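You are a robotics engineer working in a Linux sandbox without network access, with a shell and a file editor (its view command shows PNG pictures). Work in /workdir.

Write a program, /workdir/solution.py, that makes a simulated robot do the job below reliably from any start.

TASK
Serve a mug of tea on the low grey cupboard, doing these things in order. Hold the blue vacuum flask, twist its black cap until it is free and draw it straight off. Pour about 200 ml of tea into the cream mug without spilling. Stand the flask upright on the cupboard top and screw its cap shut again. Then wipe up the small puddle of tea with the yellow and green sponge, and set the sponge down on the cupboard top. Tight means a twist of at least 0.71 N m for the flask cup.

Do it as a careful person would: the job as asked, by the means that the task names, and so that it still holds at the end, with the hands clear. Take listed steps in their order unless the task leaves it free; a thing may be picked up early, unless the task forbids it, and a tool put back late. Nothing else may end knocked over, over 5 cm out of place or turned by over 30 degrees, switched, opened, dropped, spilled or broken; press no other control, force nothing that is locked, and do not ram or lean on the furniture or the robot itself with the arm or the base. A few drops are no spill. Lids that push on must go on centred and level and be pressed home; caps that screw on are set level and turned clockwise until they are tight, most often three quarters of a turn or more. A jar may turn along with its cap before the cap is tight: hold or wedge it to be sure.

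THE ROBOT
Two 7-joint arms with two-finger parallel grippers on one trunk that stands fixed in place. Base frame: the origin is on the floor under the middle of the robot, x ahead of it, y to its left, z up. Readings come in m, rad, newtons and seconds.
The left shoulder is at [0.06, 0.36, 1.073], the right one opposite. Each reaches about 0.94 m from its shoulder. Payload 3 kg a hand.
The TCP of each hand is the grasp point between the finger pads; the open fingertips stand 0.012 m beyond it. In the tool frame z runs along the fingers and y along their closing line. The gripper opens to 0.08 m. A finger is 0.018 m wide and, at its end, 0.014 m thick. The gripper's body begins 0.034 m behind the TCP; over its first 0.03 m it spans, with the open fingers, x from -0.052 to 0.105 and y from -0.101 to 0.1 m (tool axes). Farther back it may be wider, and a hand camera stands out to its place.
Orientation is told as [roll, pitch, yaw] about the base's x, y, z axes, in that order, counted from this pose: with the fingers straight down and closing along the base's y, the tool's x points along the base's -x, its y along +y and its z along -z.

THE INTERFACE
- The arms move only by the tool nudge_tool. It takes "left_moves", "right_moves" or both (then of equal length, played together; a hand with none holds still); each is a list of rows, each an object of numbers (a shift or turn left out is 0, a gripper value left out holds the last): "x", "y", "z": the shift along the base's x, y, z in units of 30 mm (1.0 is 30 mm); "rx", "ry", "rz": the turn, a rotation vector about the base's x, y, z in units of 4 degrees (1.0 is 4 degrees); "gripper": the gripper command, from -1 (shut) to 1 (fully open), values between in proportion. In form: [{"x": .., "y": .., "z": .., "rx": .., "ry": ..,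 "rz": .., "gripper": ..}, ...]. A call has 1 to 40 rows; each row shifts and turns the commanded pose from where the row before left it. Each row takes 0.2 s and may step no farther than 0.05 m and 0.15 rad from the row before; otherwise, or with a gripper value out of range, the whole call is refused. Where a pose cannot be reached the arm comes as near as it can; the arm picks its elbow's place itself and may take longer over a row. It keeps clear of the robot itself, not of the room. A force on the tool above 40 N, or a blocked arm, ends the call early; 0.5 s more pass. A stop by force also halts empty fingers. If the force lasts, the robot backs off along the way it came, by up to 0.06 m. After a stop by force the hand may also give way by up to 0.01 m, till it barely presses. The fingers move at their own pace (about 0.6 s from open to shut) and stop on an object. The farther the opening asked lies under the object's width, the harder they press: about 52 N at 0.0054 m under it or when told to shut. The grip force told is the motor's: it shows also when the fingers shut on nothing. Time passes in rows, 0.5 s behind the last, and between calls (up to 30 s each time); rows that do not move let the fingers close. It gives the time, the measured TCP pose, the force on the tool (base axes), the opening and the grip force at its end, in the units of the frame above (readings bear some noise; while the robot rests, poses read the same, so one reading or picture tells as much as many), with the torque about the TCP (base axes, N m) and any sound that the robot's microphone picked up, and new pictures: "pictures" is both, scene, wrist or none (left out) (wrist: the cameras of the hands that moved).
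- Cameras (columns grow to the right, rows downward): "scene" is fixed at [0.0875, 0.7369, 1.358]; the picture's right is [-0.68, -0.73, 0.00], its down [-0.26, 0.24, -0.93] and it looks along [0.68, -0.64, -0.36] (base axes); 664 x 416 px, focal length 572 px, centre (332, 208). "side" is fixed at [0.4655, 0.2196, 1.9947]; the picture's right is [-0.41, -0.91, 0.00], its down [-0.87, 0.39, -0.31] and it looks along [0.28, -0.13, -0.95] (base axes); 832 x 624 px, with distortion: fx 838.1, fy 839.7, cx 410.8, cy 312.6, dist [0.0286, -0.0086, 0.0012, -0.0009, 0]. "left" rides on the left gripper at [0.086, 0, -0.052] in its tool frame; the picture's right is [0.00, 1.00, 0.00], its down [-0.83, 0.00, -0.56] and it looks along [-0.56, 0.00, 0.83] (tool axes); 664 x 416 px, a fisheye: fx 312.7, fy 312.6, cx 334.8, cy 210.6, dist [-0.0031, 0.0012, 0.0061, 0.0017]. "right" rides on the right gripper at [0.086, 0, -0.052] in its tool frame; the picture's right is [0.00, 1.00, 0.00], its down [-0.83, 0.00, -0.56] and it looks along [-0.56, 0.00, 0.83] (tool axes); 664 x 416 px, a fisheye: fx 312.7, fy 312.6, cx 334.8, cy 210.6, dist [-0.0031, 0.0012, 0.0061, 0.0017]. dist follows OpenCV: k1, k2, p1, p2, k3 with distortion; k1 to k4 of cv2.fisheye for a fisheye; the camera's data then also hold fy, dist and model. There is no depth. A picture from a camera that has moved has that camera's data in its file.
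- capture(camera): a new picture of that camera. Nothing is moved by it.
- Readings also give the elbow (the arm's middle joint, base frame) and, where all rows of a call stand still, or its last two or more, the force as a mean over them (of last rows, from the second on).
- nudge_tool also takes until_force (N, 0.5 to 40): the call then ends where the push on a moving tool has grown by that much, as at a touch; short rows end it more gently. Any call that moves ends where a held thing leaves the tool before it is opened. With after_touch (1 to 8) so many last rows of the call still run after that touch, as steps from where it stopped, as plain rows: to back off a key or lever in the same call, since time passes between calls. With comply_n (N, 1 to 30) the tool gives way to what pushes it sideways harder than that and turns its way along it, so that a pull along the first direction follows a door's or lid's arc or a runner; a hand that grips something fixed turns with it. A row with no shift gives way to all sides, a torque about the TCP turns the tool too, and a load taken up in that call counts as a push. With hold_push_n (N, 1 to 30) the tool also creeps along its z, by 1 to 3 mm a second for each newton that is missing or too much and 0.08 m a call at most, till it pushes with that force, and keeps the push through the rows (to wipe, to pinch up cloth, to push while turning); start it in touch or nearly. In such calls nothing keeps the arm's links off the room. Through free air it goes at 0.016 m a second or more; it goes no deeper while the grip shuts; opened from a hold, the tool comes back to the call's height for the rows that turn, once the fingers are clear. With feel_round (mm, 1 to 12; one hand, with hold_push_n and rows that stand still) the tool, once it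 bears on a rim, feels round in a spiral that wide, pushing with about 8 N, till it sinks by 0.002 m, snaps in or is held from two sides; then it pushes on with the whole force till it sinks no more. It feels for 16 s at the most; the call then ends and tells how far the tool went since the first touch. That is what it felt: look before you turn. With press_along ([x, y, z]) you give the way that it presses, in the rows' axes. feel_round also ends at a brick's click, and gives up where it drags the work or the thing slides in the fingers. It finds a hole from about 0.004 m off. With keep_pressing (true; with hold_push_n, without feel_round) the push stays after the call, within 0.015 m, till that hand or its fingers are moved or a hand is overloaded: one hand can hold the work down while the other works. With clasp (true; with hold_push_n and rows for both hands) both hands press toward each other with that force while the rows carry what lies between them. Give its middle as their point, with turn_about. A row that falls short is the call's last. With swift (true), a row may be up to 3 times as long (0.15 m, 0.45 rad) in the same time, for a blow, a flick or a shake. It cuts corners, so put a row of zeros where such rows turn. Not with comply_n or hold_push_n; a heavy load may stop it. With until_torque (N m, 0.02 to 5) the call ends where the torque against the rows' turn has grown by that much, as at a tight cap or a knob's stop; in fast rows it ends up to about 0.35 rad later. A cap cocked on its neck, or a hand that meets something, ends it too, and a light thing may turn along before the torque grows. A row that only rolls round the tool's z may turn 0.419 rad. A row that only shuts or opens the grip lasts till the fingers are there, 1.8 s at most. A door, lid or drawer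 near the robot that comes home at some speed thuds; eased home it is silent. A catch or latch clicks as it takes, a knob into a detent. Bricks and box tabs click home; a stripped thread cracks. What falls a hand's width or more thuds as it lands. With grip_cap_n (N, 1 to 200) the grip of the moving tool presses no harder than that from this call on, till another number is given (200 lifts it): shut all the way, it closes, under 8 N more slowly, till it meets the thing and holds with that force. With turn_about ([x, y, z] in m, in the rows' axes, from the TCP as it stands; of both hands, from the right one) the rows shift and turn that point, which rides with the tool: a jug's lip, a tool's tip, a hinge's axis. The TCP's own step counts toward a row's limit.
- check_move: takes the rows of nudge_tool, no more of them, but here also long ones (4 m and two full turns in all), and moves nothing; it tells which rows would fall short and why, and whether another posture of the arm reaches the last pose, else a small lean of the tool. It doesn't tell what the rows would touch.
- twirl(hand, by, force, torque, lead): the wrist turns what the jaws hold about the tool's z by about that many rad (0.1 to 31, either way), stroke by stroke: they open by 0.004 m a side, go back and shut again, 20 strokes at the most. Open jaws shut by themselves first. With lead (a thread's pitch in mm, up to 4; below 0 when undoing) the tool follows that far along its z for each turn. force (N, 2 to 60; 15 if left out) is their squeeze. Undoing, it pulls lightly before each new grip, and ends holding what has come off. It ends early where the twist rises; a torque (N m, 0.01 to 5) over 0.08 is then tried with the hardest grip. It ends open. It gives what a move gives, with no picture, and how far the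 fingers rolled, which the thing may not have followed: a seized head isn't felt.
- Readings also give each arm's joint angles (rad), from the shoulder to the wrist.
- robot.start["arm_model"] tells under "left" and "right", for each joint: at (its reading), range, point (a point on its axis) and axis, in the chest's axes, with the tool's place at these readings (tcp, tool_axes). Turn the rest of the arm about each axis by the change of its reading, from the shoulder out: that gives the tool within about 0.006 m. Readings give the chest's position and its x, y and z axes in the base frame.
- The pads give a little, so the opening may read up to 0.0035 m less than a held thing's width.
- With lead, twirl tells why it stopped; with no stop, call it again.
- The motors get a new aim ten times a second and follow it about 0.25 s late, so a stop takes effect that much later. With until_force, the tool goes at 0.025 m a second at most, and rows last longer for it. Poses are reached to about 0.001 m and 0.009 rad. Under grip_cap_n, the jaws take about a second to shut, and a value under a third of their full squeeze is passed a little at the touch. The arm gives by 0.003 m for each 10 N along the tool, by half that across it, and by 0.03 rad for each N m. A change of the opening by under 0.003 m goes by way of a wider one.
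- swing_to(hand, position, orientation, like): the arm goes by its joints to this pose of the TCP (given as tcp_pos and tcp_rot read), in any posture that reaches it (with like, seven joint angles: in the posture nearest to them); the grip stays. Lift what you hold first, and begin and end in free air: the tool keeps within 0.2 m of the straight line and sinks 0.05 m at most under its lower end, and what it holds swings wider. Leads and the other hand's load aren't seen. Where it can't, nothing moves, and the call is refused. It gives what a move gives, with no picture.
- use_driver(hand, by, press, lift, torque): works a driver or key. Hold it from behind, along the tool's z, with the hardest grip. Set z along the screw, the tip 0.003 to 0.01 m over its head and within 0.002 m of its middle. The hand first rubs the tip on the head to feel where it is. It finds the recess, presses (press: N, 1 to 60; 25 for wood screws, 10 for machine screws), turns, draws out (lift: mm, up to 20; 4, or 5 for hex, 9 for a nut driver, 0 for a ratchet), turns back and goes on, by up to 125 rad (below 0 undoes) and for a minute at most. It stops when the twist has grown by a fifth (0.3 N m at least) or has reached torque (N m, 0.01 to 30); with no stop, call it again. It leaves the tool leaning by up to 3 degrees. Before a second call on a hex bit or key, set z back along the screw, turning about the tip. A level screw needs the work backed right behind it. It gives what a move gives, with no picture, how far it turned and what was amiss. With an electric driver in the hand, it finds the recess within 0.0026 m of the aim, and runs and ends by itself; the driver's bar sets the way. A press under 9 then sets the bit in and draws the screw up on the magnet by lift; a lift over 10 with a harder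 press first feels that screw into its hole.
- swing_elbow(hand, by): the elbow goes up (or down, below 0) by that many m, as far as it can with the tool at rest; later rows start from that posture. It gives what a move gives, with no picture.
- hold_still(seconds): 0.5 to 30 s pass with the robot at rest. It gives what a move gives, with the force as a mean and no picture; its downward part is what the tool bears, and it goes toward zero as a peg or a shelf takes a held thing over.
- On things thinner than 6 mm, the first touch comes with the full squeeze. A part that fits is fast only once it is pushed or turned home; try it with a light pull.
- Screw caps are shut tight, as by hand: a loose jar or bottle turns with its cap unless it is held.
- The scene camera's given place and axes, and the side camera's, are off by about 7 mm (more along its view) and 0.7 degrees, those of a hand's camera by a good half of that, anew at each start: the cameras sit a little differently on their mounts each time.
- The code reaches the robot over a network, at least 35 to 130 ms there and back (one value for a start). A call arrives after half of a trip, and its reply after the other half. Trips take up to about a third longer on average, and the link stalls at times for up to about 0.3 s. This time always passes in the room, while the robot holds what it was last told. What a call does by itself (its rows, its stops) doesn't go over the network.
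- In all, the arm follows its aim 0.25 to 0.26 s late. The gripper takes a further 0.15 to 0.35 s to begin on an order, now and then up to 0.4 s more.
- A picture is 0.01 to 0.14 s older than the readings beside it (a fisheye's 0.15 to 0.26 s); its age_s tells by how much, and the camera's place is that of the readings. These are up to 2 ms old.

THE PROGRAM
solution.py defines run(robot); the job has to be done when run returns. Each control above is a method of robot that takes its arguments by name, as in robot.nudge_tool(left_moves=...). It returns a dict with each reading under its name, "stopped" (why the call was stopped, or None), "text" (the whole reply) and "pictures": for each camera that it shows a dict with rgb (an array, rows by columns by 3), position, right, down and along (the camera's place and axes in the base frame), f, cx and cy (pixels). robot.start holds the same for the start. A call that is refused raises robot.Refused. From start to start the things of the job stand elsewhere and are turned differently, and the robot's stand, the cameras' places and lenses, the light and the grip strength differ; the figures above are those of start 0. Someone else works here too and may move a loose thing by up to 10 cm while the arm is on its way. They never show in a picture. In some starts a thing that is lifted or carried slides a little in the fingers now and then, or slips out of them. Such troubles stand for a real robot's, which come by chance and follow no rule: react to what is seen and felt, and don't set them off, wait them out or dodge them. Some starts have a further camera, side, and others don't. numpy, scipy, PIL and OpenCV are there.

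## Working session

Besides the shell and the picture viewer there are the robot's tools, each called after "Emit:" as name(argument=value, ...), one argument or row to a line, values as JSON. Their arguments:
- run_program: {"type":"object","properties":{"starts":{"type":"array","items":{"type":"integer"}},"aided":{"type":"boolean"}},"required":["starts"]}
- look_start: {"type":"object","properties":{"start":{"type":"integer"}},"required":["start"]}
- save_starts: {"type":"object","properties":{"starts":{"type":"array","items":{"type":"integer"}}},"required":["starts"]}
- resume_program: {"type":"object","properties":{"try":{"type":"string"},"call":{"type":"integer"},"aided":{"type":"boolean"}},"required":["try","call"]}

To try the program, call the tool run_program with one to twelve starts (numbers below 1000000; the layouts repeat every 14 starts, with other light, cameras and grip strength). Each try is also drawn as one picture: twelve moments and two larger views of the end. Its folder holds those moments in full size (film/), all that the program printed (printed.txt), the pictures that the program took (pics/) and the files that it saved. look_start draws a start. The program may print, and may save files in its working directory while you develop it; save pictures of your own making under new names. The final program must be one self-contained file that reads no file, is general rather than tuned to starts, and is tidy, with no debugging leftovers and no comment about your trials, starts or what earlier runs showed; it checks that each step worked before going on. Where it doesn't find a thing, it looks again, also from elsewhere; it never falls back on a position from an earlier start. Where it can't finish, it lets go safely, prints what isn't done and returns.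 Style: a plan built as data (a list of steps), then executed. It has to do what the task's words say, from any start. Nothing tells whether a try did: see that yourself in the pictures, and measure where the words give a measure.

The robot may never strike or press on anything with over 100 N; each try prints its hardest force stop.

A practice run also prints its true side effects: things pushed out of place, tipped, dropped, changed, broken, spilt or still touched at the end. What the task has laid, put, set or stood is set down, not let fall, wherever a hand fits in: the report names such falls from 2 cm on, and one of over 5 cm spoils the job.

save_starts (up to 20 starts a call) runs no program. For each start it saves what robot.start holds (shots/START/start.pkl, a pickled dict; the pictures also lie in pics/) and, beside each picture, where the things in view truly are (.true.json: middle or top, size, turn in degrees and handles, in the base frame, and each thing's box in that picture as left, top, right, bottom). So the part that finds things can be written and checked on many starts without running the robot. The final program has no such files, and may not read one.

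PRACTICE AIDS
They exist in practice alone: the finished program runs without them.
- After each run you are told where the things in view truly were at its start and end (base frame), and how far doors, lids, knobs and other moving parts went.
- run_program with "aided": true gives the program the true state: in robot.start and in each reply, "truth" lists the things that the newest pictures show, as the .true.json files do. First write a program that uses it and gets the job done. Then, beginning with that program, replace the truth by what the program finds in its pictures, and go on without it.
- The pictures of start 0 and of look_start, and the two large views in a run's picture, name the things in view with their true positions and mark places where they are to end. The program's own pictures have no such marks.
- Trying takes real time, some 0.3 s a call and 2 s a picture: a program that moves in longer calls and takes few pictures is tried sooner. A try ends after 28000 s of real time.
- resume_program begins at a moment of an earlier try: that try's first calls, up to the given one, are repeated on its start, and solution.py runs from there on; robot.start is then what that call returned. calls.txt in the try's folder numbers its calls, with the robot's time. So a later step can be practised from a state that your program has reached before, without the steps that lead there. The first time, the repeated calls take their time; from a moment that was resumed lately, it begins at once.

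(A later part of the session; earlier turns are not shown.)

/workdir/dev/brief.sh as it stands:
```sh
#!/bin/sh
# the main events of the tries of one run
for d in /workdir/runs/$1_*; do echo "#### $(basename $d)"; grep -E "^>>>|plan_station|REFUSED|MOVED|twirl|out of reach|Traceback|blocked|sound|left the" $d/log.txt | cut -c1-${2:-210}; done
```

Emit:
run_program(
  starts=[1,5,8,151,2,3],
  aided=true,
)

```text
start 1: the program ran to its end; ended at 553 s after 253 calls; force stops 0; side effects: none; picture: runs/016_start1/film.png
truly, at the start (base frame, m): vacuum flask middle [0.726, -0.107, 0.926], turned -136.0 degrees; mug middle [0.802, -0.349, 0.847], turned 151.0 degrees; low cupboard top top [0.795, 0.0, 0.8], turned -90.0 degrees; sponge middle [0.833, 0.214, 0.816]; flask cup middle [0.726, -0.107, 1.032], turned -136.0 degrees
truly, at the end (base frame, m): vacuum flask middle [0.657, -0.102, 0.926], turned -117.0 degrees; mug middle [0.807, -0.355, 0.847], turned 155.0 degrees; low cupboard top top [0.795, 0.0, 0.8], turned -90.0 degrees; sponge middle [0.836, 0.218, 0.816]; flask cup middle [0.657, -0.102, 1.032], turned -117.0 degrees
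truly, parts that move: left low cupboard door turns from 0 (shut) to 108 (open) degrees: 0 at the start, 0 to 0 on the way, 0 at the end
could not stand the flask where both hands reach it: the flask has slipped or met something
could not stand the flask where both hands reach it: the flask has slipped or met something
208 ml of tea are in the mug
done
END calls 253 sim 553s real 1609s

start 5: the program ran to its end; ended at 571 s after 246 calls; force stops 0; side effects: none; picture: runs/016_start5/film.png
truly, at the start (base frame, m): vacuum flask middle [0.821, -0.056, 0.926], turned -50.0 degrees; mug middle [0.702, -0.196, 0.847], turned 153.0 degrees; low cupboard top top [0.795, 0.0, 0.8], turned -90.0 degrees; sponge middle [0.919, 0.152, 0.816]; flask cup middle [0.821, -0.056, 1.032], turned -50.0 degrees
truly, at the end (base frame, m): vacuum flask middle [0.643, -0.077, 0.926], turned -84.0 degrees; mug middle [0.702, -0.196, 0.847], turned 153.0 degrees; low cupboard top top [0.795, 0.0, 0.8], turned -90.0 degrees; sponge middle [0.913, 0.18, 0.816]; flask cup middle [0.643, -0.077, 1.032], turned -87.0 degrees
truly, parts that move: left low cupboard door turns from 0 (shut) to 108 (open) degrees: 0 at the start, 0 to 0 on the way, 0 at the end
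188 ml of tea are in the mug
could not leave the top dry: the check says no
could not take the sponge: there is no way to take it and wipe
could not take the sponge: there is no way to take it and wipe
could not take the sponge: there is no way to take it and wipe
could not take the sponge: there is no way to take it and wipe
could not take the sponge: there is no way to take it and wipe
not done: take the sponge; wipe the puddle; set the sponge down; leave the top dry; draw the hands back
END calls 246 sim 571s real 1632s

start 8: the program ran to its end; ended at 641 s after 311 calls; force stops 0; side effects: none; picture: runs/016_start8/film.png
truly, at the start (base frame, m): vacuum flask middle [0.83, -0.071, 0.926], turned -105.0 degrees; mug middle [0.638, -0.139, 0.847], turned 87.0 degrees; low cupboard top top [0.795, 0.1, 0.8], turned -90.0 degrees; sponge middle [0.925, 0.165, 0.816]; flask cup middle [0.83, -0.071, 1.032], turned -105.0 degrees
truly, at the end (base frame, m): vacuum flask middle [0.755, -0.077, 0.926], turned -143.0 degrees; mug middle [0.638, -0.139, 0.847], turned 87.0 degrees; low cupboard top top [0.795, 0.1, 0.8], turned -90.0 degrees; sponge middle [0.938, 0.177, 0.816]
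truly, parts that move: left low cupboard door turns from 0 (shut) to 108 (open) degrees: 0 at the start, 0 to 0 on the way, 0 at the end
could not stand the flask where both hands reach it: the flask has slipped or met something
210 ml of tea are in the mug
could not set the sponge down: the check says no
done
END calls 311 sim 641s real 1906s

start 151: the program ran to its end; ended at 167 s after 94 calls; force stops 1, the hardest at 40 N; side effects: flask is still touched; flask/cap is still touched; sponge was laid on the spill, not wiped over it; picture: runs/016_start151/film.png
truly, at the start (base frame, m): vacuum flask middle [0.73, -0.115, 0.926], turned -95.0 degrees; mug middle [0.836, -0.253, 0.847], turned -65.0 degrees; low cupboard top top [0.795, 0.05, 0.8], turned -90.0 degrees; sponge middle [0.664, 0.308, 0.816]; flask cup middle [0.73, -0.115, 1.032], turned -95.0 degrees
truly, at the end (base frame, m): vacuum flask middle [0.728, -0.272, 0.945], turned -78.0 degrees; mug middle [0.836, -0.253, 0.847], turned -65.0 degrees; low cupboard top top [0.795, 0.05, 0.8], turned -90.0 degrees; sponge middle [0.664, 0.308, 0.816]; flask cup middle [0.73, -0.253, 1.247], turned 90.0 degrees
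could not draw the cap off: the right hand did not get there (stopped in row 11 (right hand): the held thing left the tool; the commanded pose is now the measured one)
could not bring the flask to the mug: the mug has been moved
could not bring the flask to the mug: there is no way to carry it
could not bring the flask to the mug: there is no way to carry it
could not bring the flask to the mug: there is no way to carry it
could not bring the flask to the mug: there is no way to carry it
could not stand the flask down: there is no way to carry it
could not stand the flask down: there is no way to carry it
not done: bring the flask to the mug; pour the tea; stand the flask upright; set the cap on; screw the cap shut; let go of the cap; let go of the flask; look at the puddle; look for the sponge; take the sponge; wipe the puddle; set the sponge down; leave the top dry; draw the hands back
END calls 94 sim 167s real 345s

start 2: the program ran to its end; ended at 542 s after 227 calls; force stops 0; side effects: none; picture: runs/016_start2/film.png
truly, at the start (base frame, m): vacuum flask middle [0.717, -0.272, 0.926], turned -36.0 degrees; mug middle [0.919, -0.192, 0.847], turned -80.0 degrees; low cupboard top top [0.795, 0.0, 0.8], turned -90.0 degrees; sponge middle [0.704, 0.322, 0.816]; flask cup middle [0.717, -0.272, 1.032], turned -36.0 degrees
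truly, at the end (base frame, m): vacuum flask middle [0.639, -0.103, 0.926], turned -8.0 degrees; mug middle [0.919, -0.192, 0.847], turned -80.0 degrees; low cupboard top top [0.795, 0.0, 0.8], turned -90.0 degrees; sponge middle [0.701, 0.323, 0.816]; flask cup middle [0.639, -0.103, 1.032], turned -12.0 degrees
truly, parts that move: left low cupboard door turns from 0 (shut) to 108 (open) degrees: 0 at the start, 0 to 0 on the way, 0 at the end
206 ml of tea are in the mug
done
END calls 227 sim 542s real 1538s

start 3: the program ran to its end; ended at 606 s after 293 calls; force stops 0; side effects: none; picture: runs/016_start3/film.png
truly, at the start (base frame, m): vacuum flask middle [0.722, -0.004, 0.926], turned 50.0 degrees; mug middle [0.957, -0.1, 0.847], turned -76.0 degrees; low cupboard top top [0.795, 0.1, 0.8], turned -90.0 degrees; sponge middle [0.876, 0.096, 0.816]; flask cup middle [0.722, -0.004, 1.032], turned 50.0 degrees
truly, at the end (base frame, m): vacuum flask middle [0.648, -0.062, 0.926], turned 48.0 degrees; mug middle [0.957, -0.1, 0.847], turned -76.0 degrees; low cupboard top top [0.795, 0.1, 0.8], turned -90.0 degrees; sponge middle [0.877, 0.097, 0.816]; flask cup middle [0.648, -0.062, 1.032], turned 46.0 degrees
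truly, parts that move: left low cupboard door turns from 0 (shut) to 108 (open) degrees: 0 at the start, 0 to 0 on the way, 0 at the end
could not stand the flask where both hands reach it: the flask has slipped or met something
could not stand the flask where both hands reach it: the flask has slipped or met something
197 ml of tea are in the mug
done
END calls 293 sim 606s real 1809s
```

```bash
cd /workdir; sed -n '/== twist the cap/,$p' runs/016_start151/log.txt | cut -c1-290
```

```text
== twist the cap free
36 49s go swing r [ 0.675 -0.17   1.164] j0.5 w80.0 F[0.1 0.5 0. ] Tz0.05
37 50s go swing r [ 0.597 -0.162  1.361] j0.0 w80.0 F[ 0.  -0.3 -0.5] Tz0.0
38 52s go swing r [ 0.728 -0.115  1.121] j0.0 w80.0 F[ 0.  -0.3 -1.1] Tz-0.02
39 53s reach_over_f nudge r [ 0.728 -0.114  1.121] j0.0 w80.0 F[-0.8 -0.2 -0.9] Tz-0.01
40 57s unscrew_cap nudge r [ 0.729 -0.114  1.043] j0.0 w80.0 F[-0.1  0.3  0.5] Tz0.02
41 58s grip_cap nudge r [ 0.729 -0.114  1.042] j0.7 w80.0 F[ 0.2 -0.1  0.3] Tz0.01
42 60s grip_cap nudge r [ 0.729 -0.115  1.042] j0.7 w71.8 F[-0.46 -0.92  0.03] Tz-0.05 flask c@[ 1  0 10] t0 y-95.0
43 61s grip_cap hold_ r [ 0.729 -0.115  1.042] j0.7 w71.8 F[-0.83 -0.6   0.16] Tz-0.01 flask c@[ 1  0 10] t0 y-95.0 l [ 0.727 -0.111  0.965] j-2.5 w72.5 F[1.82 1.13 0.17] Tz-0.01 vacuum @[38  0  4] t0
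44 62s grip_cap hold_ r [ 0.729 -0.115  1.042] j0.7 w71.8 F[-0.44 -0.71  0.28] Tz-0.02 flask c@[ 1  0 10] t0 y-95.0 l [ 0.727 -0.111  0.965] j-2.5 w72.5 F[ 1.89  1.27 -0.06] Tz-0.01 vacuum @[38  0  4] t0
45 63s grip_cap nudge r [ 0.728 -0.115  1.043] j0.7 w71.8 F[ 0.2 -1.2  0.5] Tz0.01 flask c@[ 1  0 11] t0 y-95.0
46 67s undo_cap nudge r [ 0.728 -0.115  1.043] j0.2 w71.7 F[ 0.7 -1.9  0.1] Tz-0.11 flask c@[ 0  0 11] t0 y-67.0
47 71s undo_cap nudge r [ 0.728 -0.115  1.044] j-2.2 w71.7 F[-1.  -0.8  1.7] Tz-0.02 flask c@[ 0  0 10] t0 y77.0
48 72s grip_cap nudge r [ 0.728 -0.114  1.044] j-2.2 w80.0 F[-0.67 -0.44  0.2 ] Tz0.0
49 73s grip_cap hold_ l [ 0.728 -0.111  0.965] j-2.5 w72.5 F[0.62 0.23 0.36] Tz-0.05 vacuum @[38  0  4] t0
50 80s grip_cap nudge r [ 0.729 -0.114  1.044] j1.6 w80.0 F[ 0.3 -0.3  0.7] Tz-0.02
51 81s grip_cap nudge r [ 0.729 -0.115  1.044] j1.6 w72.4 F[-1.29 -0.67  0.1 ] Tz0.0 flask c@[ 0  0 10] t0 y77.0
52 82s grip_cap hold_ r [ 0.729 -0.115  1.044] j1.6 w72.4 F[-1.32 -1.06 -0.17] Tz-0.03 flask c@[ 0 -1 10] t0 y77.0 l [ 0.728 -0.111  0.965] j-2.5 w72.5 F[1.04 0.69 0.03] Tz0.01 vacuum @[38  0  4] t0
53 83s grip_cap hold_ r [ 0.729 -0.115  1.044] j1.6 w72.4 F[-1.8  -1.14 -0.1 ] Tz0.03 flask c@[ 0 -1 10] t0 y77.0 l [ 0.728 -0.111  0.965] j-2.5 w72.5 F[1.06 0.5  0.26] Tz0.0 vacuum @[38  0  4] t0
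54 84s grip_cap nudge r [ 0.729 -0.115  1.044] j1.6 w72.4 F[-1.5 -0.5  0.5] Tz-0.04 flask c@[ 0 -1 10] t0 y77.0
55 92s undo_cap nudge r [ 0.728 -0.115  1.048] j-3.2 w72.4 F[0.8 0.3 0.1] Tz-0.01 flask c@[ 0  0 11] t0 y3.0
56 94s cap_is_free nudge r [ 0.727 -0.115  1.056] j-3.2 w72.4 F[1.5 0.3 0.3] Tz-0.01 flask c@[ 0  0 11] t0 y3.0
== draw the cap off
57 97s draw_cap_off nudge r [ 0.728 -0.116  1.098] j-3.2 w0.2 F[ 0.1 -0.3  0.2] Tz-0.01 sponge@[ 181 -386  284] tNone stopped in row 11 (right hand): the held thing left the tool; the comm
>>> could not draw the cap off: the right hand did not get there (stopped in row 11 (right hand): the held thing left the tool; the commanded pose is now the measured one)
== twist the cap free
58 98s unscrew_cap nudge r [ 0.728 -0.116  1.098] j-3.2 w80.2 F[0.03 0.04 0.02] Tz-0.02
59 99s unscrew_cap hold_ l [ 0.728 -0.111  0.965] j-2.5 w72.5 F[-0.05 -0.07  0.27] Tz0.0 vacuum @[39  0  4] t0
60 100s reach_over_f nudge r [ 0.727 -0.115  1.097] j-3.2 w80.2 F[-0.4  1.2 -0.2] Tz-0.01
61 103s unscrew_cap nudge r [ 0.73  -0.114  1.042] j-3.2 w80.2 F[ 1.  -0.5 -0.6] Tz0.0
62 110s grip_cap nudge r [ 0.729 -0.115  1.043] j0.5 w80.2 F[-0.9 -0.2 -0.1] Tz0.0
63 111s grip_cap nudge r [ 0.729 -0.115  1.042] j0.5 w72.6 F[ 0.11  0.05 -0.07] Tz-0.05 flask c@[1 0 6] t0 y9.0
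64 112s grip_cap hold_ r [ 0.729 -0.115  1.042] j0.5 w72.6 F[ 0.12 -0.08 -0.16] Tz-0.05 flask c@[1 0 6] t0 y9.0 l [ 0.728 -0.111  0.965] j-2.5 w72.5 F[-0.41 -0.18  0.05] Tz0.02 vacuum @[39  0  4] t0
65 114s grip_cap hold_ r [ 0.729 -0.115  1.042] j0.5 w72.6 F[ 0.17 -0.07 -0.36] Tz-0.04 flask c@[1 0 6] t0 y9.0 l [ 0.728 -0.111  0.965] j-2.5 w72.5 F[-0.19  0.27  0.1 ] Tz0.02 vacuum @[39  0  4] t0
66 114s grip_cap nudge r [ 0.729 -0.115  1.042] j0.5 w72.6 F[ 0.  -0.3  0.3] Tz-0.02 flask c@[1 0 6] t0 y9.0
67 118s undo_cap nudge r [ 0.73  -0.115  1.042] j0.1 w73.2 F[-1.1 -2.1  1.7] Tz-2.28 flask c@[-1  0  6] t0 y22.0
68 119s undo_cap nudge r [ 0.732 -0.118  1.043] j-0.1 w72.1 F[ 2.  -4.6 -0.3] Tz-0.05 flask c@[0 0 7] t0 y22.0 stops so far: 1, the hardest at 40 N stopped in row 3 (left hand): the force on the tool passed its limit a
69 120s undo_cap nudge r [ 0.732 -0.118  1.043] j-0.0 w72.0 F[-0.2 -5.3 -0.4] Tz0.1 flask c@[0 0 7] t0 y17.0 stops so far: 1, the hardest at 40 N
70 122s grip_cap nudge r [ 0.731 -0.119  1.043] j-0.0 w80.1 F[-0.08 -1.08 -0.13] Tz0.02 stops so far: 1, the hardest at 40 N
71 123s grip_cap hold_ l [ 0.728 -0.11   0.965] j-2.5 w71.4 F[-1.16 -0.65 -0.09] Tz-0.03 vacuum @[38  0 11] t0 stops so far: 1, the hardest at 40 N
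72 126s grip_cap nudge r [ 0.73  -0.116  1.043] j1.7 w80.1 F[-0.1  0.5  0.2] Tz0.01 stops so far: 1, the hardest at 40 N
73 128s grip_cap nudge r [ 0.731 -0.116  1.043] j1.7 w72.8 F[0.54 0.3  0.09] Tz-0.01 flask c@[-4  1  7] t0 y5.0 stops so far: 1, the hardest at 40 N
74 129s grip_cap hold_ r [ 0.731 -0.116  1.043] j1.7 w72.8 F[ 0.64  0.06 -0.08] Tz0.0 flask c@[-4  1  7] t0 y5.0 l [ 0.728 -0.11   0.965] j-2.5 w71.4 F[-1.23 -1.14 -0.35] Tz-0.03 vacuum @[38  0 11] t0 stops so far: 1, the hardest at 40 N
75 130s grip_cap hold_ r [ 0.731 -0.116  1.043] j1.7 w72.8 F[0.87 0.17 0.14] Tz0.0 flask c@[-4  1  7] t0 y5.0 l [ 0.728 -0.11   0.965] j-2.5 w71.4 F[-1.26 -1.21  0.02] Tz-0.03 vacuum @[38  0 11] t0 stops so far: 1, the hardest at 40 N
76 131s grip_cap nudge r [ 0.731 -0.116  1.043] j1.7 w72.8 F[0.2 0.2 0.2] Tz0.0 flask c@[-4  1  7] t0 y5.0 stops so far: 1, the hardest at 40 N
77 139s undo_cap nudge r [ 0.732 -0.117  1.048] j-3.1 w72.8 F[ 4.5 -1.5 -0.4] Tz-0.05 flask c@[-4  0  7] t1 y-69.0 stops so far: 1, the hardest at 40 N
78 140s cap_is_free nudge r [ 0.732 -0.117  1.055] j-3.1 w72.8 F[ 2.8 -2.3 -0.8] Tz-0.01 flask c@[-4  1  8] t1 y-68.0 stops so far: 1, the hardest at 40 N
== draw the cap off
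79 144s draw_cap_off nudge r [ 0.732 -0.117  1.12 ] j-3.1 w72.8 F[ 0.2 -0.1 -0.7] Tz0.01 flask c@[-4  0  8] t1 y-69.0 stops so far: 1, the hardest at 40 N
80 145s cap_is_held hold_ r [ 0.731 -0.117  1.12 ] j-3.1 w72.8 F[-0.25  0.02 -0.61] Tz0.0 flask c@[-4  0  7] t1 y-69.0 l [ 0.728 -0.109  0.965] j-2.5 w71.4 F[-0.34  0.23 -0.25] Tz-0.01 vacuum @[38  0 12] t0 stops so far: 1, the hardest at 40 N
    find_cap_slide -6 0.0s
== bring the flask to the mug
82 148s take_viewpoi swing r [ 0.733 -0.177  1.18 ] j-1.6 w71.9 F[0.6 0.1 0. ] Tz0.02 flask c@[-6  1  8] t6 y-170.0 stops so far: 1, the hardest at 40 N
83 151s take_viewpoi swing r [ 0.722 -0.254  1.254] j0.0 w71.9 F[ 0.   0.3 -0.6] Tz-0.01 flask c@[-6  1  7] t11 y91.0 stops so far: 1, the hardest at 40 N
84 152s watch_mug hold_ stops so far: 1, the hardest at 40 N
    find_mug [ 0.828 -0.238  0.8  ] err [ 0 -2  0] 0.95
86 154s carry_flask nudge l [ 0.729 -0.109  0.97 ] j-2.5 w71.4 F[ 0.2  0.1 -8. ] Tz-0.01 vacuum @[39  0 11] t0 stops so far: 1, the hardest at 40 N
87 158s guide_flask nudge l [ 0.726 -0.184  0.984] j-2.5 w71.4 F[ 0.9  0.  -7.3] Tz-0.03 vacuum @[39  0 11] t1 stops so far: 1, the hardest at 40 N
88 160s flask_hangs hold_ stops so far: 1, the hardest at 40 N
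89 161s watch_mug hold_ stops so far: 1, the hardest at 40 N
    find_mug [ 0.829 -0.239  0.8  ] err [ 1 -4  0] 0.95
91 165s guide_flask nudge l [ 0.726 -0.26   0.983] j-2.3 w71.4 F[ 0.  -0.9 -6.8] Tz0.01 vacuum @[38  0 12] t1 stops so far: 1, the hardest at 40 N
92 166s flask_hangs hold_ stops so far: 1, the hardest at 40 N
93 167s watch_mug hold_ stops so far: 1, the hardest at 40 N
    find_mug [ 0.748 -0.164  0.8  ] err [-80  72   0] 0.62
>>> could not bring the flask to the mug: the mug has been moved
== bring the flask to the mug
>>> could not bring the flask to the mug: there is no way to carry it
== bring the flask to the mug
>>> could not bring the flask to the mug: there is no way to carry it
== bring the flask to the mug
>>> could not bring the flask to the mug: there is no way to carry it
== bring the flask to the mug
>>> could not bring the flask to the mug: there is no way to carry it
== stand the flask down
>>> could not stand the flask down: there is no way to carry it
== stand the flask down
>>> could not stand the flask down: there is no way to carry it
== draw the hands back
>>> not done: bring the flask to the mug; pour the tea; stand the flask upright; set the cap on; screw the cap shut; let go of the cap; let go of the flask; look at the puddle; look for the sponge; take the sponge; wipe the puddle; set the sponge down; leave the top dry; draw the hands bac
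```

View /workdir/runs/016_start151/film.png

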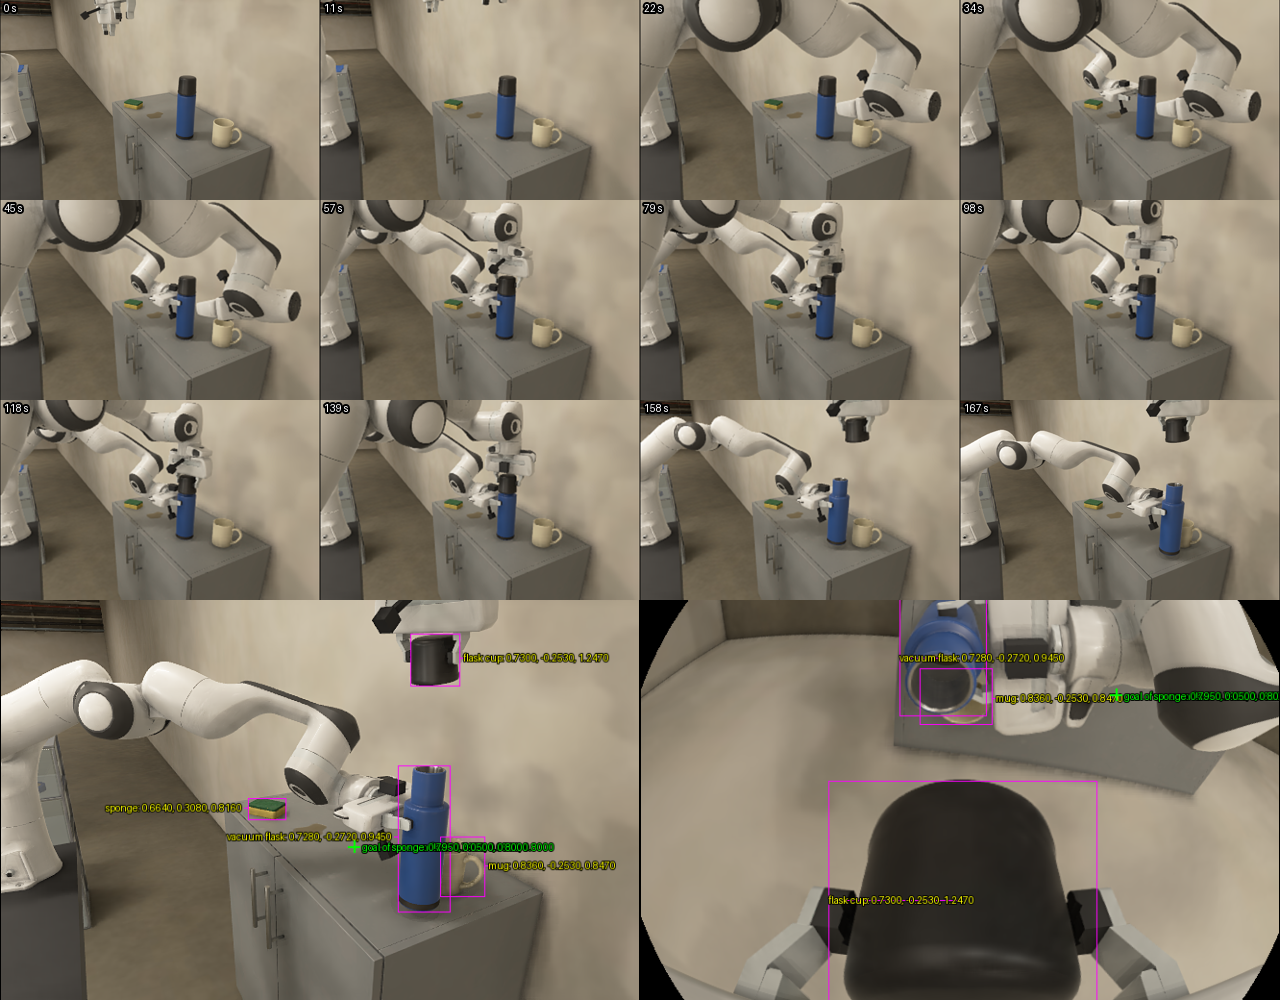

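```bash
cd /workdir; dev/brief.sh 016 260; for s in 1 3 8; do echo "=== $s"; grep -B12 "could not stand" runs/016_start$s/log.txt | grep -E "guide_flask|carry_flask|flask_hangs|could not" | cut -c1-230; grep -A4 "== stand the flask where" runs/016_start$s/log.txt | cut -c1-220; done
```

```text
#### 016_start1
    plan_station right grasp az 75 spot [ 0.643 -0.101  0.799] az 90 cost 3.4 1.8s
>>> could not stand the flask where both hands reach it: the flask has slipped or met something
>>> could not stand the flask where both hands reach it: the flask has slipped or met something
118 190s guide_flask nudge r [ 0.726 -0.306  0.982] j-2.5 w72.5 F[-1.4  1.1 -7.8] Tz-0.02 vacuum @[38  0  3] t0 MOVED mug [ 0.802 -0.349  0.847]->[ 0.806 -0.354  0.847]
>>> 208 ml of tea are in the mug
203 470s screw_cap_sh twirl l [ 0.657 -0.102  1.044] j-2.0 w79.9 F[ 0.02 -0.36 -0.03] Tz0.0 fingers rolled: 5.794 strokes: 4 stopped: the twist at the wrist rose to the torque asked for
>>> done
#### 016_start151
    plan_station left grasp az -75 spot [ 0.729 -0.118  0.806] az -75 cost 2.5 3.1s
57 97s draw_cap_off nudge r [ 0.728 -0.116  1.098] j-3.2 w0.2 F[ 0.1 -0.3  0.2] Tz-0.01 sponge@[ 181 -386  284] tNone stopped in row 11 (right hand): the held thing left the tool; the comm
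>>> could not draw the cap off: the right hand did not get there (stopped in row 11 (right hand): the held thing left the tool; the commanded pose is now the measured one)
>>> could not bring the flask to the mug: the mug has been moved
>>> could not bring the flask to the mug: there is no way to carry it
>>> could not bring the flask to the mug: there is no way to carry it
>>> could not bring the flask to the mug: there is no way to carry it
>>> could not bring the flask to the mug: there is no way to carry it
>>> could not stand the flask down: there is no way to carry it
>>> could not stand the flask down: there is no way to carry it
>>> not done: bring the flask to the mug; pour the tea; stand the flask upright; set the cap on; screw the cap shut; let go of the cap; let go of the flask; look at the puddle; look for the sponge; take the sponge; wipe the puddle; set the sponge down; leave t
#### 016_start2
    plan_station right grasp az 75 spot [ 0.643 -0.098  0.801] az 105 cost 3.5 2.3s
>>> 206 ml of tea are in the mug
172 447s screw_cap_sh twirl l [ 0.642 -0.101  1.043] j-2.0 w79.8 F[-0.15 -0.14 -0.12] Tz0.0 fingers rolled: 5.777 strokes: 4 stopped: the twist at the wrist rose to the torque asked for
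184 463s release_flas nudge r [ 0.642 -0.104  0.965] j-2.4 w79.8 F[ 0.33 -0.41 -0.4 ] Tz-0.03 MOVED vacuum flask [ 0.642 -0.102  0.927]->[ 0.639 -0.103  0.926]
>>> done
#### 016_start3
    plan_station right grasp az 90 spot [ 0.651 -0.053  0.795] az 90 cost 4.8 2.0s
>>> could not stand the flask where both hands reach it: the flask has slipped or met something
>>> could not stand the flask where both hands reach it: the flask has slipped or met something
117 158s close_on_fla nudge r [ 0.649 -0.096  0.965] j-2.5 w79.9 F[-0.2  0.  -0.6] Tz0.02 MOVED vacuum flask [ 0.651 -0.057  0.927]->[ 0.651 -0.06   0.926]
>>> 197 ml of tea are in the mug
240 521s screw_cap_sh twirl l [ 0.651 -0.059  1.044] j-2.1 w80.3 F[ 0.   -0.15  0.  ] Tz0.01 fingers rolled: 5.899 strokes: 4 stopped: the twist at the wrist rose to the torque asked for
253 538s release_flas nudge r [ 0.651 -0.063  0.965] j-2.5 w80.1 F[-0.24 -0.5  -0.42] Tz0.01 MOVED vacuum flask [ 0.651 -0.06   0.927]->[ 0.647 -0.061  0.926]
>>> done
#### 016_start5
    plan_station right grasp az 90 spot [ 0.642 -0.082  0.81 ] az 60 cost 7.5 3.7s
>>> 188 ml of tea are in the mug
185 470s screw_cap_sh twirl l [ 0.643 -0.077  1.042] j-2.0 w80.1 F[-0.15  0.31  0.01] Tz0.01 fingers rolled: 5.794 strokes: 4 stopped: the twist at the wrist rose to the torque asked for
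216 517s take_sponge nudge l [0.907 0.148 0.823] j-2.1 w80.2 F[-0.1 -1.5  4. ] Tz0.0 MOVED sponge [0.919 0.152 0.816]->[0.922 0.152 0.823]
226 551s release_spon nudge l [0.909 0.151 0.819] j-2.0 w80.1 F[-0.2   0.18  1.33] Tz0.01 MOVED sponge [0.922 0.161 0.832]->[0.923 0.172 0.835]
228 554s release_spon nudge l [0.878 0.137 0.898] j-1.9 w80.1 F[-1.2  0.4 -0.9] Tz-0.01 MOVED sponge [0.923 0.172 0.835]->[0.913 0.18  0.816]
>>> could not leave the top dry: the check says no
>>> could not take the sponge: there is no way to take it and wipe
>>> could not take the sponge: there is no way to take it and wipe
>>> could not take the sponge: there is no way to take it and wipe
>>> could not take the sponge: there is no way to take it and wipe
>>> could not take the sponge: there is no way to take it and wipe
>>> not done: take the sponge; wipe the puddle; set the sponge down; leave the top dry; draw the hands back
#### 016_start8
    plan_station left grasp az -60 spot [ 0.755 -0.079  0.798] az -90 cost 7.4 2.5s
59 75s set_flask_do nudge l [ 0.78  -0.073  0.964] j-2.3 w80.1 F[ 0.02 -0.09 -0.46] Tz0.0 MOVED vacuum flask [ 0.781 -0.077  0.928]->[ 0.781 -0.082  0.926]
>>> could not stand the flask where both hands reach it: the flask has slipped or met something
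>>> 210 ml of tea are in the mug
230 505s screw_cap_sh twirl r [ 0.754 -0.074  1.042] j-0.9 w80.0 F[ 0.62 -0.54  0.05] Tz0.01 fingers rolled: 5.847 strokes: 5 stopped: the twist at the wrist rose to the torque asked for
264 549s take_sponge nudge l [0.92  0.183 0.82 ] j1.7 w80.1 F[ 0.3 -0.7  1.1] Tz-0.01 MOVED sponge [0.925 0.165 0.816]->[0.928 0.166 0.816]
>>> could not set the sponge down: the check says no
>>> done
=== 1
>>> could not stand the flask where both hands reach it: the flask has slipped or met something
67 89s guide_flask nudge r [ 0.66  -0.105  0.982] j-2.5 w72.6 F[-0.1 -1.2 -8.3] Tz0.05 vacuum @[40  0  2] t1 stopped in row 3 (right hand): the force on the tool changed by as muc
69 91s guide_flask nudge r [ 0.658 -0.104  0.983] j-2.5 w72.6 F[ 2.7 -0.7 -9.9] Tz-0.06 vacuum @[39  1  2] t1 stopped in row 4 (right hand): the force on the tool changed by as muc
>>> could not stand the flask where both hands reach it: the flask has slipped or met something
== stand the flask where both hands reach it
40 51s carry_flask nudge r [ 0.725 -0.11   0.97 ] j-2.5 w72.5 F[ 0.3  0.7 -7.2] Tz-0.03 vacuum @[39  0  2] t0
41 55s guide_flask nudge r [ 0.658 -0.106  0.985] j-2.5 w72.5 F[-0.6 -1.2 -8.7] Tz0.05 vacuum @[39  0  3] t1 stopped in row 13 (right hand): the force on the tool changed by as mu
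43 58s set_flask_do hold_ r [ 0.659 -0.105  0.985] j-2.5 w72.5 F[-0.01 -2.46 -8.98] Tz0.03 vacuum @[39  0  2] t1
44 59s set_flask_do nudge r [ 0.66  -0.105  0.978] j-2.5 w72.5 F[-0.1  0.  -9.9] Tz0.0 vacuum @[39  0  2] t1 stopped in row 4 (right hand): the force on the tool changed by as muc
--
== stand the flask where both hands reach it
64 85s carry_flask nudge r [ 0.659 -0.103  0.969] j-2.5 w72.6 F[ 0.3  0.1 -8.6] Tz0.0 vacuum @[39  0  2] t0
65 87s guide_flask nudge r [ 0.662 -0.105  0.981] j-2.5 w72.6 F[ 0.3  0.1 -7.5] Tz0.01 vacuum @[40  0  2] t0 stopped in row 3 (right hand): the force on the tool changed by as muc
67 89s guide_flask nudge r [ 0.66  -0.105  0.982] j-2.5 w72.6 F[-0.1 -1.2 -8.3] Tz0.05 vacuum @[40  0  2] t1 stopped in row 3 (right hand): the force on the tool changed by as muc
69 91s guide_flask nudge r [ 0.658 -0.104  0.983] j-2.5 w72.6 F[ 2.7 -0.7 -9.9] Tz-0.06 vacuum @[39  1  2] t1 stopped in row 4 (right hand): the force on the tool changed by as muc
--
== stand the flask where both hands reach it
84 112s flask_stands hold_ r [ 0.657 -0.105  0.965] j-2.5 w72.6 F[-0.03 -0.28  0.17] Tz-0.02 vacuum @[39  1  3] t0
== twist the cap free
85 115s go swing l [ 0.693 -0.041  1.188] j-0.8 w80.0 F[ 0.5 -0.3  0.8] Tz0.02
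86 116s go swing l [ 0.657 -0.102  1.121] j-0.0 w80.0 F[0.5 0.9 0.2] Tz0.0
=== 3
>>> could not stand the flask where both hands reach it: the flask has slipped or met something
>>> could not stand the flask where both hands reach it: the flask has slipped or met something
== stand the flask where both hands reach it
39 55s carry_flask nudge r [ 0.721 -0.007  0.97 ] j-2.4 w72.9 F[ 0.2  0.2 -7.1] Tz-0.04 vacuum @[39  0  3] t0
40 58s guide_flask nudge r [ 0.685 -0.033  0.983] j-2.4 w72.9 F[ 0.4 -0.5 -8.2] Tz-0.04 vacuum @[38  0  3] t0 stopped in row 10 (right hand): the force on the tool changed by as mu
42 60s guide_flask nudge r [ 0.683 -0.034  0.984] j-2.4 w72.9 F[ 1.6  0.2 -8.4] Tz0.0 vacuum @[38  0  3] t1 stopped in row 2 (right hand): the force on the tool changed by as muc
44 62s guide_flask nudge r [ 0.68  -0.036  0.983] j-2.4 w72.9 F[ 0.5 -1.8 -9.3] Tz0.0 vacuum @[38  0  3] t0 stopped in row 1 (right hand): the force on the tool changed by as muc
--
== stand the flask where both hands reach it
61 86s carry_flask nudge r [ 0.68  -0.034  0.969] j-2.4 w72.9 F[-0.3 -0.5 -7.3] Tz0.02 vacuum @[39  0  2] t0
62 88s guide_flask nudge r [ 0.678 -0.037  0.984] j-2.4 w72.9 F[ 2.2 -0.3 -8.5] Tz-0.02 vacuum @[39  0  1] t0 stopped in row 6 (right hand): the force on the tool changed by as muc
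64 90s guide_flask nudge r [ 0.675 -0.038  0.984] j-2.4 w72.9 F[ 3.  -1.5 -8.9] Tz0.02 vacuum @[38  0  1] t1 stopped in row 3 (right hand): the force on the tool changed by as muc
66 93s set_flask_do hold_ r [ 0.675 -0.038  0.983] j-2.4 w72.9 F[ 3.24 -0.69 -7.76] Tz-0.07 vacuum @[38  0  1] t0
--
== stand the flask where both hands reach it
87 121s carry_flask nudge r [ 0.674 -0.039  0.97 ] j-2.4 w72.8 F[ 0.   0.3 -7.7] Tz0.01 vacuum @[39  0  2] t0
88 122s guide_flask nudge r [ 0.675 -0.04   0.976] j-2.4 w72.9 F[ 0.7 -0.2 -7.5] Tz0.01 vacuum @[38  0  2] t0 stopped in row 2 (right hand): the force on the tool changed by as muc
90 125s guide_flask nudge r [ 0.675 -0.04   0.977] j-2.4 w72.8 F[ 0.1 -0.5 -6.4] Tz0.0 vacuum @[38  0  2] t0 stopped in row 2 (right hand): the force on the tool changed by as muc
92 127s guide_flask nudge r [ 0.674 -0.041  0.979] j-2.4 w72.8 F[ 0.6  0.  -8.7] Tz-0.03 vacuum @[38  0  2] t0 stopped in row 2 (right hand): the force on the tool changed by as muc
=== 8
>>> could not stand the flask where both hands reach it: the flask has slipped or met something
== stand the flask where both hands reach it
37 44s carry_flask nudge l [ 0.829 -0.068  0.966] j-2.4 w72.5 F[ 0.   0.6 -7.9] Tz-0.01 vacuum @[37  0  4] t0
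38 48s guide_flask nudge l [ 0.785 -0.072  0.984] j-2.3 w72.5 F[-0.2  0.4 -8.1] Tz-0.01 vacuum @[37  0  5] t4 stopped in row 11 (left hand): the force on the tool changed by as muc
40 50s guide_flask nudge l [ 0.784 -0.072  0.981] j-2.3 w72.5 F[-0.3  0.2 -8.8] Tz0.02 vacuum @[37  0  5] t3 stopped in row 2 (left hand): the force on the tool changed by as much
42 52s guide_flask nudge l [ 0.781 -0.072  0.981] j-2.2 w72.5 F[ 1.6  0.9 -8.8] Tz0.04 vacuum @[37  0  5] t3 stopped in row 2 (left hand): the force on the tool changed by as much
--
== stand the flask where both hands reach it
67 86s carry_flask nudge l [ 0.779 -0.08   0.966] j-2.3 w72.8 F[ 0.3  0.2 -8.9] Tz0.02 vacuum @[35  0  2] t0
68 87s guide_flask nudge l [ 0.78  -0.079  0.968] j-2.3 w72.7 F[ 0.4  0.1 -7.6] Tz-0.01 vacuum @[35  0  3] t1 stopped in row 2 (left hand): the force on the tool changed by as much
70 89s guide_flask nudge l [ 0.78  -0.079  0.969] j-2.2 w72.7 F[-0.1  0.8 -7.5] Tz0.0 vacuum @[35  0  2] t1 stopped in row 1 (left hand): the force on the tool changed by as much
72 91s guide_flask nudge l [ 0.779 -0.08   0.971] j-2.3 w72.7 F[-0.6  0.7 -7.4] Tz-0.03 vacuum @[35 -1  3] t1 stopped in row 1 (left hand): the force on the tool changed by as much
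```

```bash
cd /workdir; for s in 5 8; do echo "=== $s"; sed -n '/== look at the puddle/,$p' runs/016_start$s/log.txt | cut -c1-220 | head -64; done
```

```text
=== 5
== look at the puddle
202 492s go swing r [ 0.569 -0.203  0.963] j-2.8 w79.9 F[-0.8 -0.4  0.8] Tz0.0
203 495s go swing r [ 0.525 -0.196  1.11 ] j-1.4 w79.9 F[ 0.9  0.5 -0.2] Tz-0.01
204 498s go swing r [ 0.499 -0.359  1.282] j0.0 w79.9 F[ 0.5  0.  -0.3] Tz-0.02
205 500s take_viewpoi swing l [0.638 0.25  1.157] j0.0 w80.2 F[0.9 0.6 0.3] Tz-0.01
206 501s take_viewpoi swing l [0.695 0.098 0.998] j0.1 w80.2 F[-0.2  0.5 -0.2] Tz-0.02
    find_puddle 596 [0.718 0.091 0.799] 0.1s
== look for the sponge
209 505s take_viewpoi swing l [0.842 0.167 0.986] j0.1 w80.2 F[-0.1  0.4 -0.4] Tz0.03
    find_sponge [0.915 0.152 0.799] err [-4  0 -1] 0.69 0.85
== take the sponge
212 509s go swing l [0.861 0.156 0.935] j-1.0 w80.2 F[ 0.1 -0.7  0. ] Tz-0.01
213 511s go swing l [0.874 0.128 0.898] j-2.0 w80.2 F[-0.2  0.   0.9] Tz0.01
    find_sponge [0.919 0.157 0.799] err [ 0  5 -1] 0.70 0.54
216 517s take_sponge nudge l [0.907 0.148 0.823] j-2.1 w80.2 F[-0.1 -1.5  4. ] Tz0.0 MOVED sponge [0.919 0.152 0.816]->[0.922 0.152 0.823]
217 521s take_sponge nudge l [0.907 0.149 0.822] j-2.1 w38.0 F[ 0.07 -1.17  2.41] Tz-0.04 sponge@[15 -4  6] tNone
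== wipe the puddle
219 529s wipe nudge l [0.665 0.07  0.837] j-3.0 w33.9 F[ 0.8  1.1 -1. ] Tz-0.05 sponge@[15 -3  7] tNone
220 530s wipe nudge l [0.666 0.07  0.827] j-3.0 w33.9 F[-0.1  0.2  0.7] Tz-0.03 sponge@[15 -4  6] tNone stopped in row 4 (left hand): the force on the tool changed by as much
221 539s wipe nudge l [0.735 0.125 0.82 ] j-3.2 w31.0 F[-0.7  0.2  4.6] Tz0.01 sponge@[16 -4  4] tNone
222 540s wipe nudge l [0.687 0.056 0.817] j-2.9 w28.0 F[0.5 1.5 3.1] Tz-0.01 sponge@[19 -5  0] tNone
223 541s wipe nudge l [0.686 0.055 0.834] j-3.0 w26.4 F[-0.2  0.5 -0.4] Tz0.0 sponge@[19 -4  2] tNone
== set the sponge down
224 547s lay_sponge_d nudge l [0.908 0.15  0.84 ] j-2.0 w26.4 F[-0.1 -0.2 -1.1] Tz0.01 sponge@[19 -4  2] tNone
225 550s release_spon nudge l [0.909 0.15  0.821] j-2.0 w26.4 F[-0.5  0.5  2. ] Tz0.0 sponge@[20 -4  0] tNone stopped in row 7 (left hand): the force on the tool changed by as much
226 551s release_spon nudge l [0.909 0.151 0.819] j-2.0 w80.1 F[-0.2   0.18  1.33] Tz0.01 MOVED sponge [0.922 0.161 0.832]->[0.923 0.172 0.835]
228 554s release_spon nudge l [0.878 0.137 0.898] j-1.9 w80.1 F[-1.2  0.4 -0.9] Tz-0.01 MOVED sponge [0.923 0.172 0.835]->[0.913 0.18  0.816]
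    find_sponge [0.911 0.185 0.799] err [-2  5 -1] 1.33 0.55
== leave the top dry
231 557s take_viewpoi swing l [0.718 0.114 0.998] j-1.3 w80.1 F[-0.5 -0.6 -0.5] Tz0.01
    find_puddle 65 [0.754 0.104 0.799] 0.1s
>>> could not leave the top dry: the check says no
== look for the sponge
234 560s take_viewpoi swing l [0.862 0.237 0.987] j-0.9 w80.1 F[-0.4 -0.6  0.3] Tz0.0
    find_sponge [0.91  0.182 0.799] err [-3  2 -1] 1.33 0.85
== take the sponge
>>> could not take the sponge: there is no way to take it and wipe
== look for the sponge
    find_sponge [0.91  0.182 0.799] err [-3  2 -1] 1.33 0.85
== take the sponge
>>> could not take the sponge: there is no way to take it and wipe
== look for the sponge
    find_sponge [0.91  0.182 0.799] err [-3  2 -1] 1.33 0.85
== take the sponge
>>> could not take the sponge: there is no way to take it and wipe
== look for the sponge
    find_sponge [0.91  0.182 0.799] err [-3  2 -1] 1.33 0.85
== take the sponge
>>> could not take the sponge: there is no way to take it and wipe
== look for the sponge
    find_sponge [0.91  0.182 0.799] err [-3  2 -1] 1.33 0.86
== take the sponge
>>> could not take the sponge: there is no way to take it and wipe
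== draw the hands back
245 570s go swing l [0.716 0.289 1.172] j-0.4 w80.1 F[-0.5  0.  -0.6] Tz-0.02
246 571s go swing l [0.499 0.36  1.282] j0.0 w80.1 F[-0.2  0.8  0.3] Tz-0.03
>>> not done: take the sponge; wipe the puddle; set the sponge down; leave the top dry; draw the hands back
=== 8
== look at the puddle
247 526s go swing l [0.692 0.07  1.093] j-1.5 w80.1 F[-0.2  0.4 -0.2] Tz0.02
248 528s go swing l [0.609 0.201 1.191] j-0.8 w80.1 F[-0.2 -0.1 -0.9] Tz0.0
249 530s go swing l [0.499 0.36  1.282] j-0.0 w80.1 F[-0.3 -0.6 -0.1] Tz-0.01
250 531s go swing r [ 0.5   -0.36   1.282] j-0.0 w80.2 F[-1.   0.3 -0.5] Tz0.0
251 532s take_viewpoi swing l [0.632 0.29  1.152] j0.0 w80.1 F[-0.6  0.4 -0.4] Tz0.0
252 534s take_viewpoi swing l [0.697 0.194 0.997] j0.0 w80.1 F[-0.7 -0.1  0.9] Tz0.0
    find_puddle 575 [0.722 0.191 0.798] 0.1s
== look for the sponge
255 536s go swing r [ 0.5   -0.36   1.282] j-0.0 w80.2 F[ 0.2 -0.4  0.5] Tz-0.02
256 537s take_viewpoi swing l [0.86  0.18  0.985] j0.0 w80.1 F[ 0.2 -0.4  0.3] Tz-0.02
    find_sponge [0.924 0.165 0.798] err [-1  0 -2] 2.15 0.69
== take the sponge
259 540s go swing r [ 0.5   -0.36   1.282] j-0.0 w80.2 F[0.2 0.6 0.1] Tz-0.05
260 542s go swing l [0.868 0.189 0.928] j0.8 w80.1 F[ 0.5 -0.1  0.3] Tz0.03
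261 544s go swing l [0.884 0.205 0.892] j1.6 w80.1 F[ 0.3  0.4 -0.4] Tz-0.07
    find_sponge [0.927 0.169 0.798] err [ 2  4 -2] 2.14 0.53
264 549s take_sponge nudge l [0.92  0.183 0.82 ] j1.7 w80.1 F[ 0.3 -0.7  1.1] Tz-0.01 MOVED sponge [0.925 0.165 0.816]->[0.928 0.166 0.816]
265 554s take_sponge nudge l [0.92  0.183 0.82 ] j1.7 w40.5 F[ 0.08 -0.06  0.28] Tz-0.01 sponge@[ 9  1 15] tNone
== wipe the puddle
267 558s wipe nudge l [0.764 0.227 0.836] j1.0 w38.7 F[0.2 0.4 0.2] Tz0.02 sponge@[ 8  1 16] tNone
268 560s wipe nudge l [0.763 0.227 0.82 ] j1.0 w38.7 F[-0.3  0.2  0.4] Tz-0.02 sponge@[ 9  2 14] tNone stopped in row 5 (left hand): the force on the tool changed by as much
269 568s wipe nudge l [0.677 0.194 0.816] j0.7 w38.7 F[-2.2 -0.5  4.6] Tz0.01 sponge@[11  2 12] tNone
270 570s wipe nudge l [0.752 0.241 0.816] j0.9 w38.7 F[-2.1 -1.   5.5] Tz0.03 sponge@[12  2 12] tNone
271 571s wipe nudge l [0.753 0.241 0.831] j0.9 w38.7 F[ 0.5  0.1 -1.1] Tz-0.01 sponge@[10  1 14] tNone
== set the sponge down
272 574s lay_sponge_d nudge l [0.92  0.184 0.838] j1.7 w38.7 F[ 1.2  0.  -0.5] Tz0.01 sponge@[ 9  1 16] tNone
273 576s release_spon nudge l [0.921 0.184 0.818] j1.7 w38.7 F[-0.2  0.6  1.4] Tz0.0 sponge@[10  1 14] tNone stopped in row 7 (left hand): the force on the tool changed by as much
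274 578s release_spon nudge l [0.921 0.184 0.817] j1.7 w79.9 F[ 0.07 -0.15  0.49] Tz0.0
276 581s release_spon nudge l [0.885 0.214 0.891] j1.5 w79.9 F[-0.6 -0.7  0.2] Tz0.0
    find_sponge [0.935 0.173 0.798] err [ 2  2 -2] 2.27 0.21
>>> could not set the sponge down: the check says no
== look for the sponge
279 583s go swing r [ 0.5   -0.36   1.282] j-0.0 w80.2 F[-0.7  0.9 -0.1] Tz-0.01
280 585s take_viewpoi swing l [0.87  0.193 0.934] j0.8 w79.9 F[0.2 0.1 0.3] Tz0.02
281 586s take_viewpoi swing l [0.857 0.185 0.985] j0.0 w79.9 F[0.1 0.  0.5] Tz-0.05
    find_sponge [0.933 0.171 0.798] err [ 0  0 -2] 2.28 0.72
== take the sponge
284 589s go swing r [ 0.5   -0.36   1.282] j-0.0 w80.2 F[ 0.3 -0.3  0.1] Tz-0.01
285 591s go swing l [0.872 0.188 0.931] j0.8 w79.9 F[0.2 0.2 0.1] Tz0.01
286 592s go swing l [0.887 0.206 0.893] j1.7 w79.9 F[ 0.  -0.1 -0.2] Tz0.02
    find_sponge [0.934 0.175 0.798] err [ 1  4 -2] 2.27 0.52
289 598s take_sponge nudge l [0.927 0.186 0.818] j1.8 w79.9 F[-1.1  0.2  0.6] Tz-0.03
290 602s take_sponge nudge l [0.927 0.186 0.819] j1.8 w40.4 F[-0.01  0.    0.08] Tz0.01 sponge@[ 8  2 12] tNone
== wipe the puddle
292 607s wipe nudge l [0.756 0.228 0.837] j0.9 w38.9 F[ 0.8 -0.2  0.2] Tz0.02 sponge@[ 7  2 13] tNone
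293 609s wipe nudge l [0.758 0.231 0.818] j0.9 w38.9 F[0.9 0.1 0.9] Tz0.0 sponge@[ 8  2 13] tNone stopped in row 6 (left hand): the force on the tool changed by as much
294 617s wipe nudge l [0.677 0.188 0.815] j0.6 w38.9 F[-2.  -0.5  4.9] Tz0.03 sponge@[10  2 10] tNone
295 619s wipe nudge l [0.745 0.244 0.815] j0.8 w38.9 F[-0.9 -1.5  4.1] Tz0.03 sponge@[10  2 10] tNone
296 620s wipe nudge l [0.745 0.245 0.831] j0.9 w38.9 F[-0.3  0.5 -0.3] Tz-0.02 sponge@[ 8  2 12] tNone
== set the sponge down
297 623s lay_sponge_d nudge l [0.925 0.186 0.837] j1.8 w38.9 F[-0.3  0.1 -0.6] Tz-0.02 sponge@[ 7  2 12] tNone
298 625s release_spon nudge l [0.927 0.185 0.818] j1.8 w38.9 F[-0.4  0.8  1.2] Tz-0.01 sponge@[ 8  2 11] tNone stopped in row 7 (left hand): the force on the tool changed by as much
299 627s release_spon nudge l [0.926 0.185 0.817] j1.8 w80.0 F[-0.06  0.08  0.69] Tz0.03
301 630s release_spon nudge l [0.89  0.21  0.889] j1.6 w80.0 F[ 0.   0.  -0.5] Tz0.01
    find_sponge [0.942 0.178 0.798] err [ 4  1 -2] 2.46 0.51
== leave the top dry
304 632s go swing r [ 0.5   -0.36   1.282] j-0.0 w80.2 F[ 0.  -0.6 -0.4] Tz0.02
305 634s take_viewpoi swing l [0.807 0.141 0.947] j1.5 w80.0 F[ 0.2  0.3 -0.1] Tz0.01
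306 636s take_viewpoi swing l [0.709 0.172 0.997] j1.4 w80.0 F[0.1 0.3 0.3] Tz0.0
    find_puddle 0  0.1s
== draw the hands back
309 638s go swing r [ 0.5   -0.36   1.282] j-0.0 w80.2 F[ 0.3  0.2 -0.6] Tz0.0
310 640s go swing l [0.635 0.287 1.161] j0.7 w80.0 F[-0.2 -0.6  0. ] Tz0.0
```

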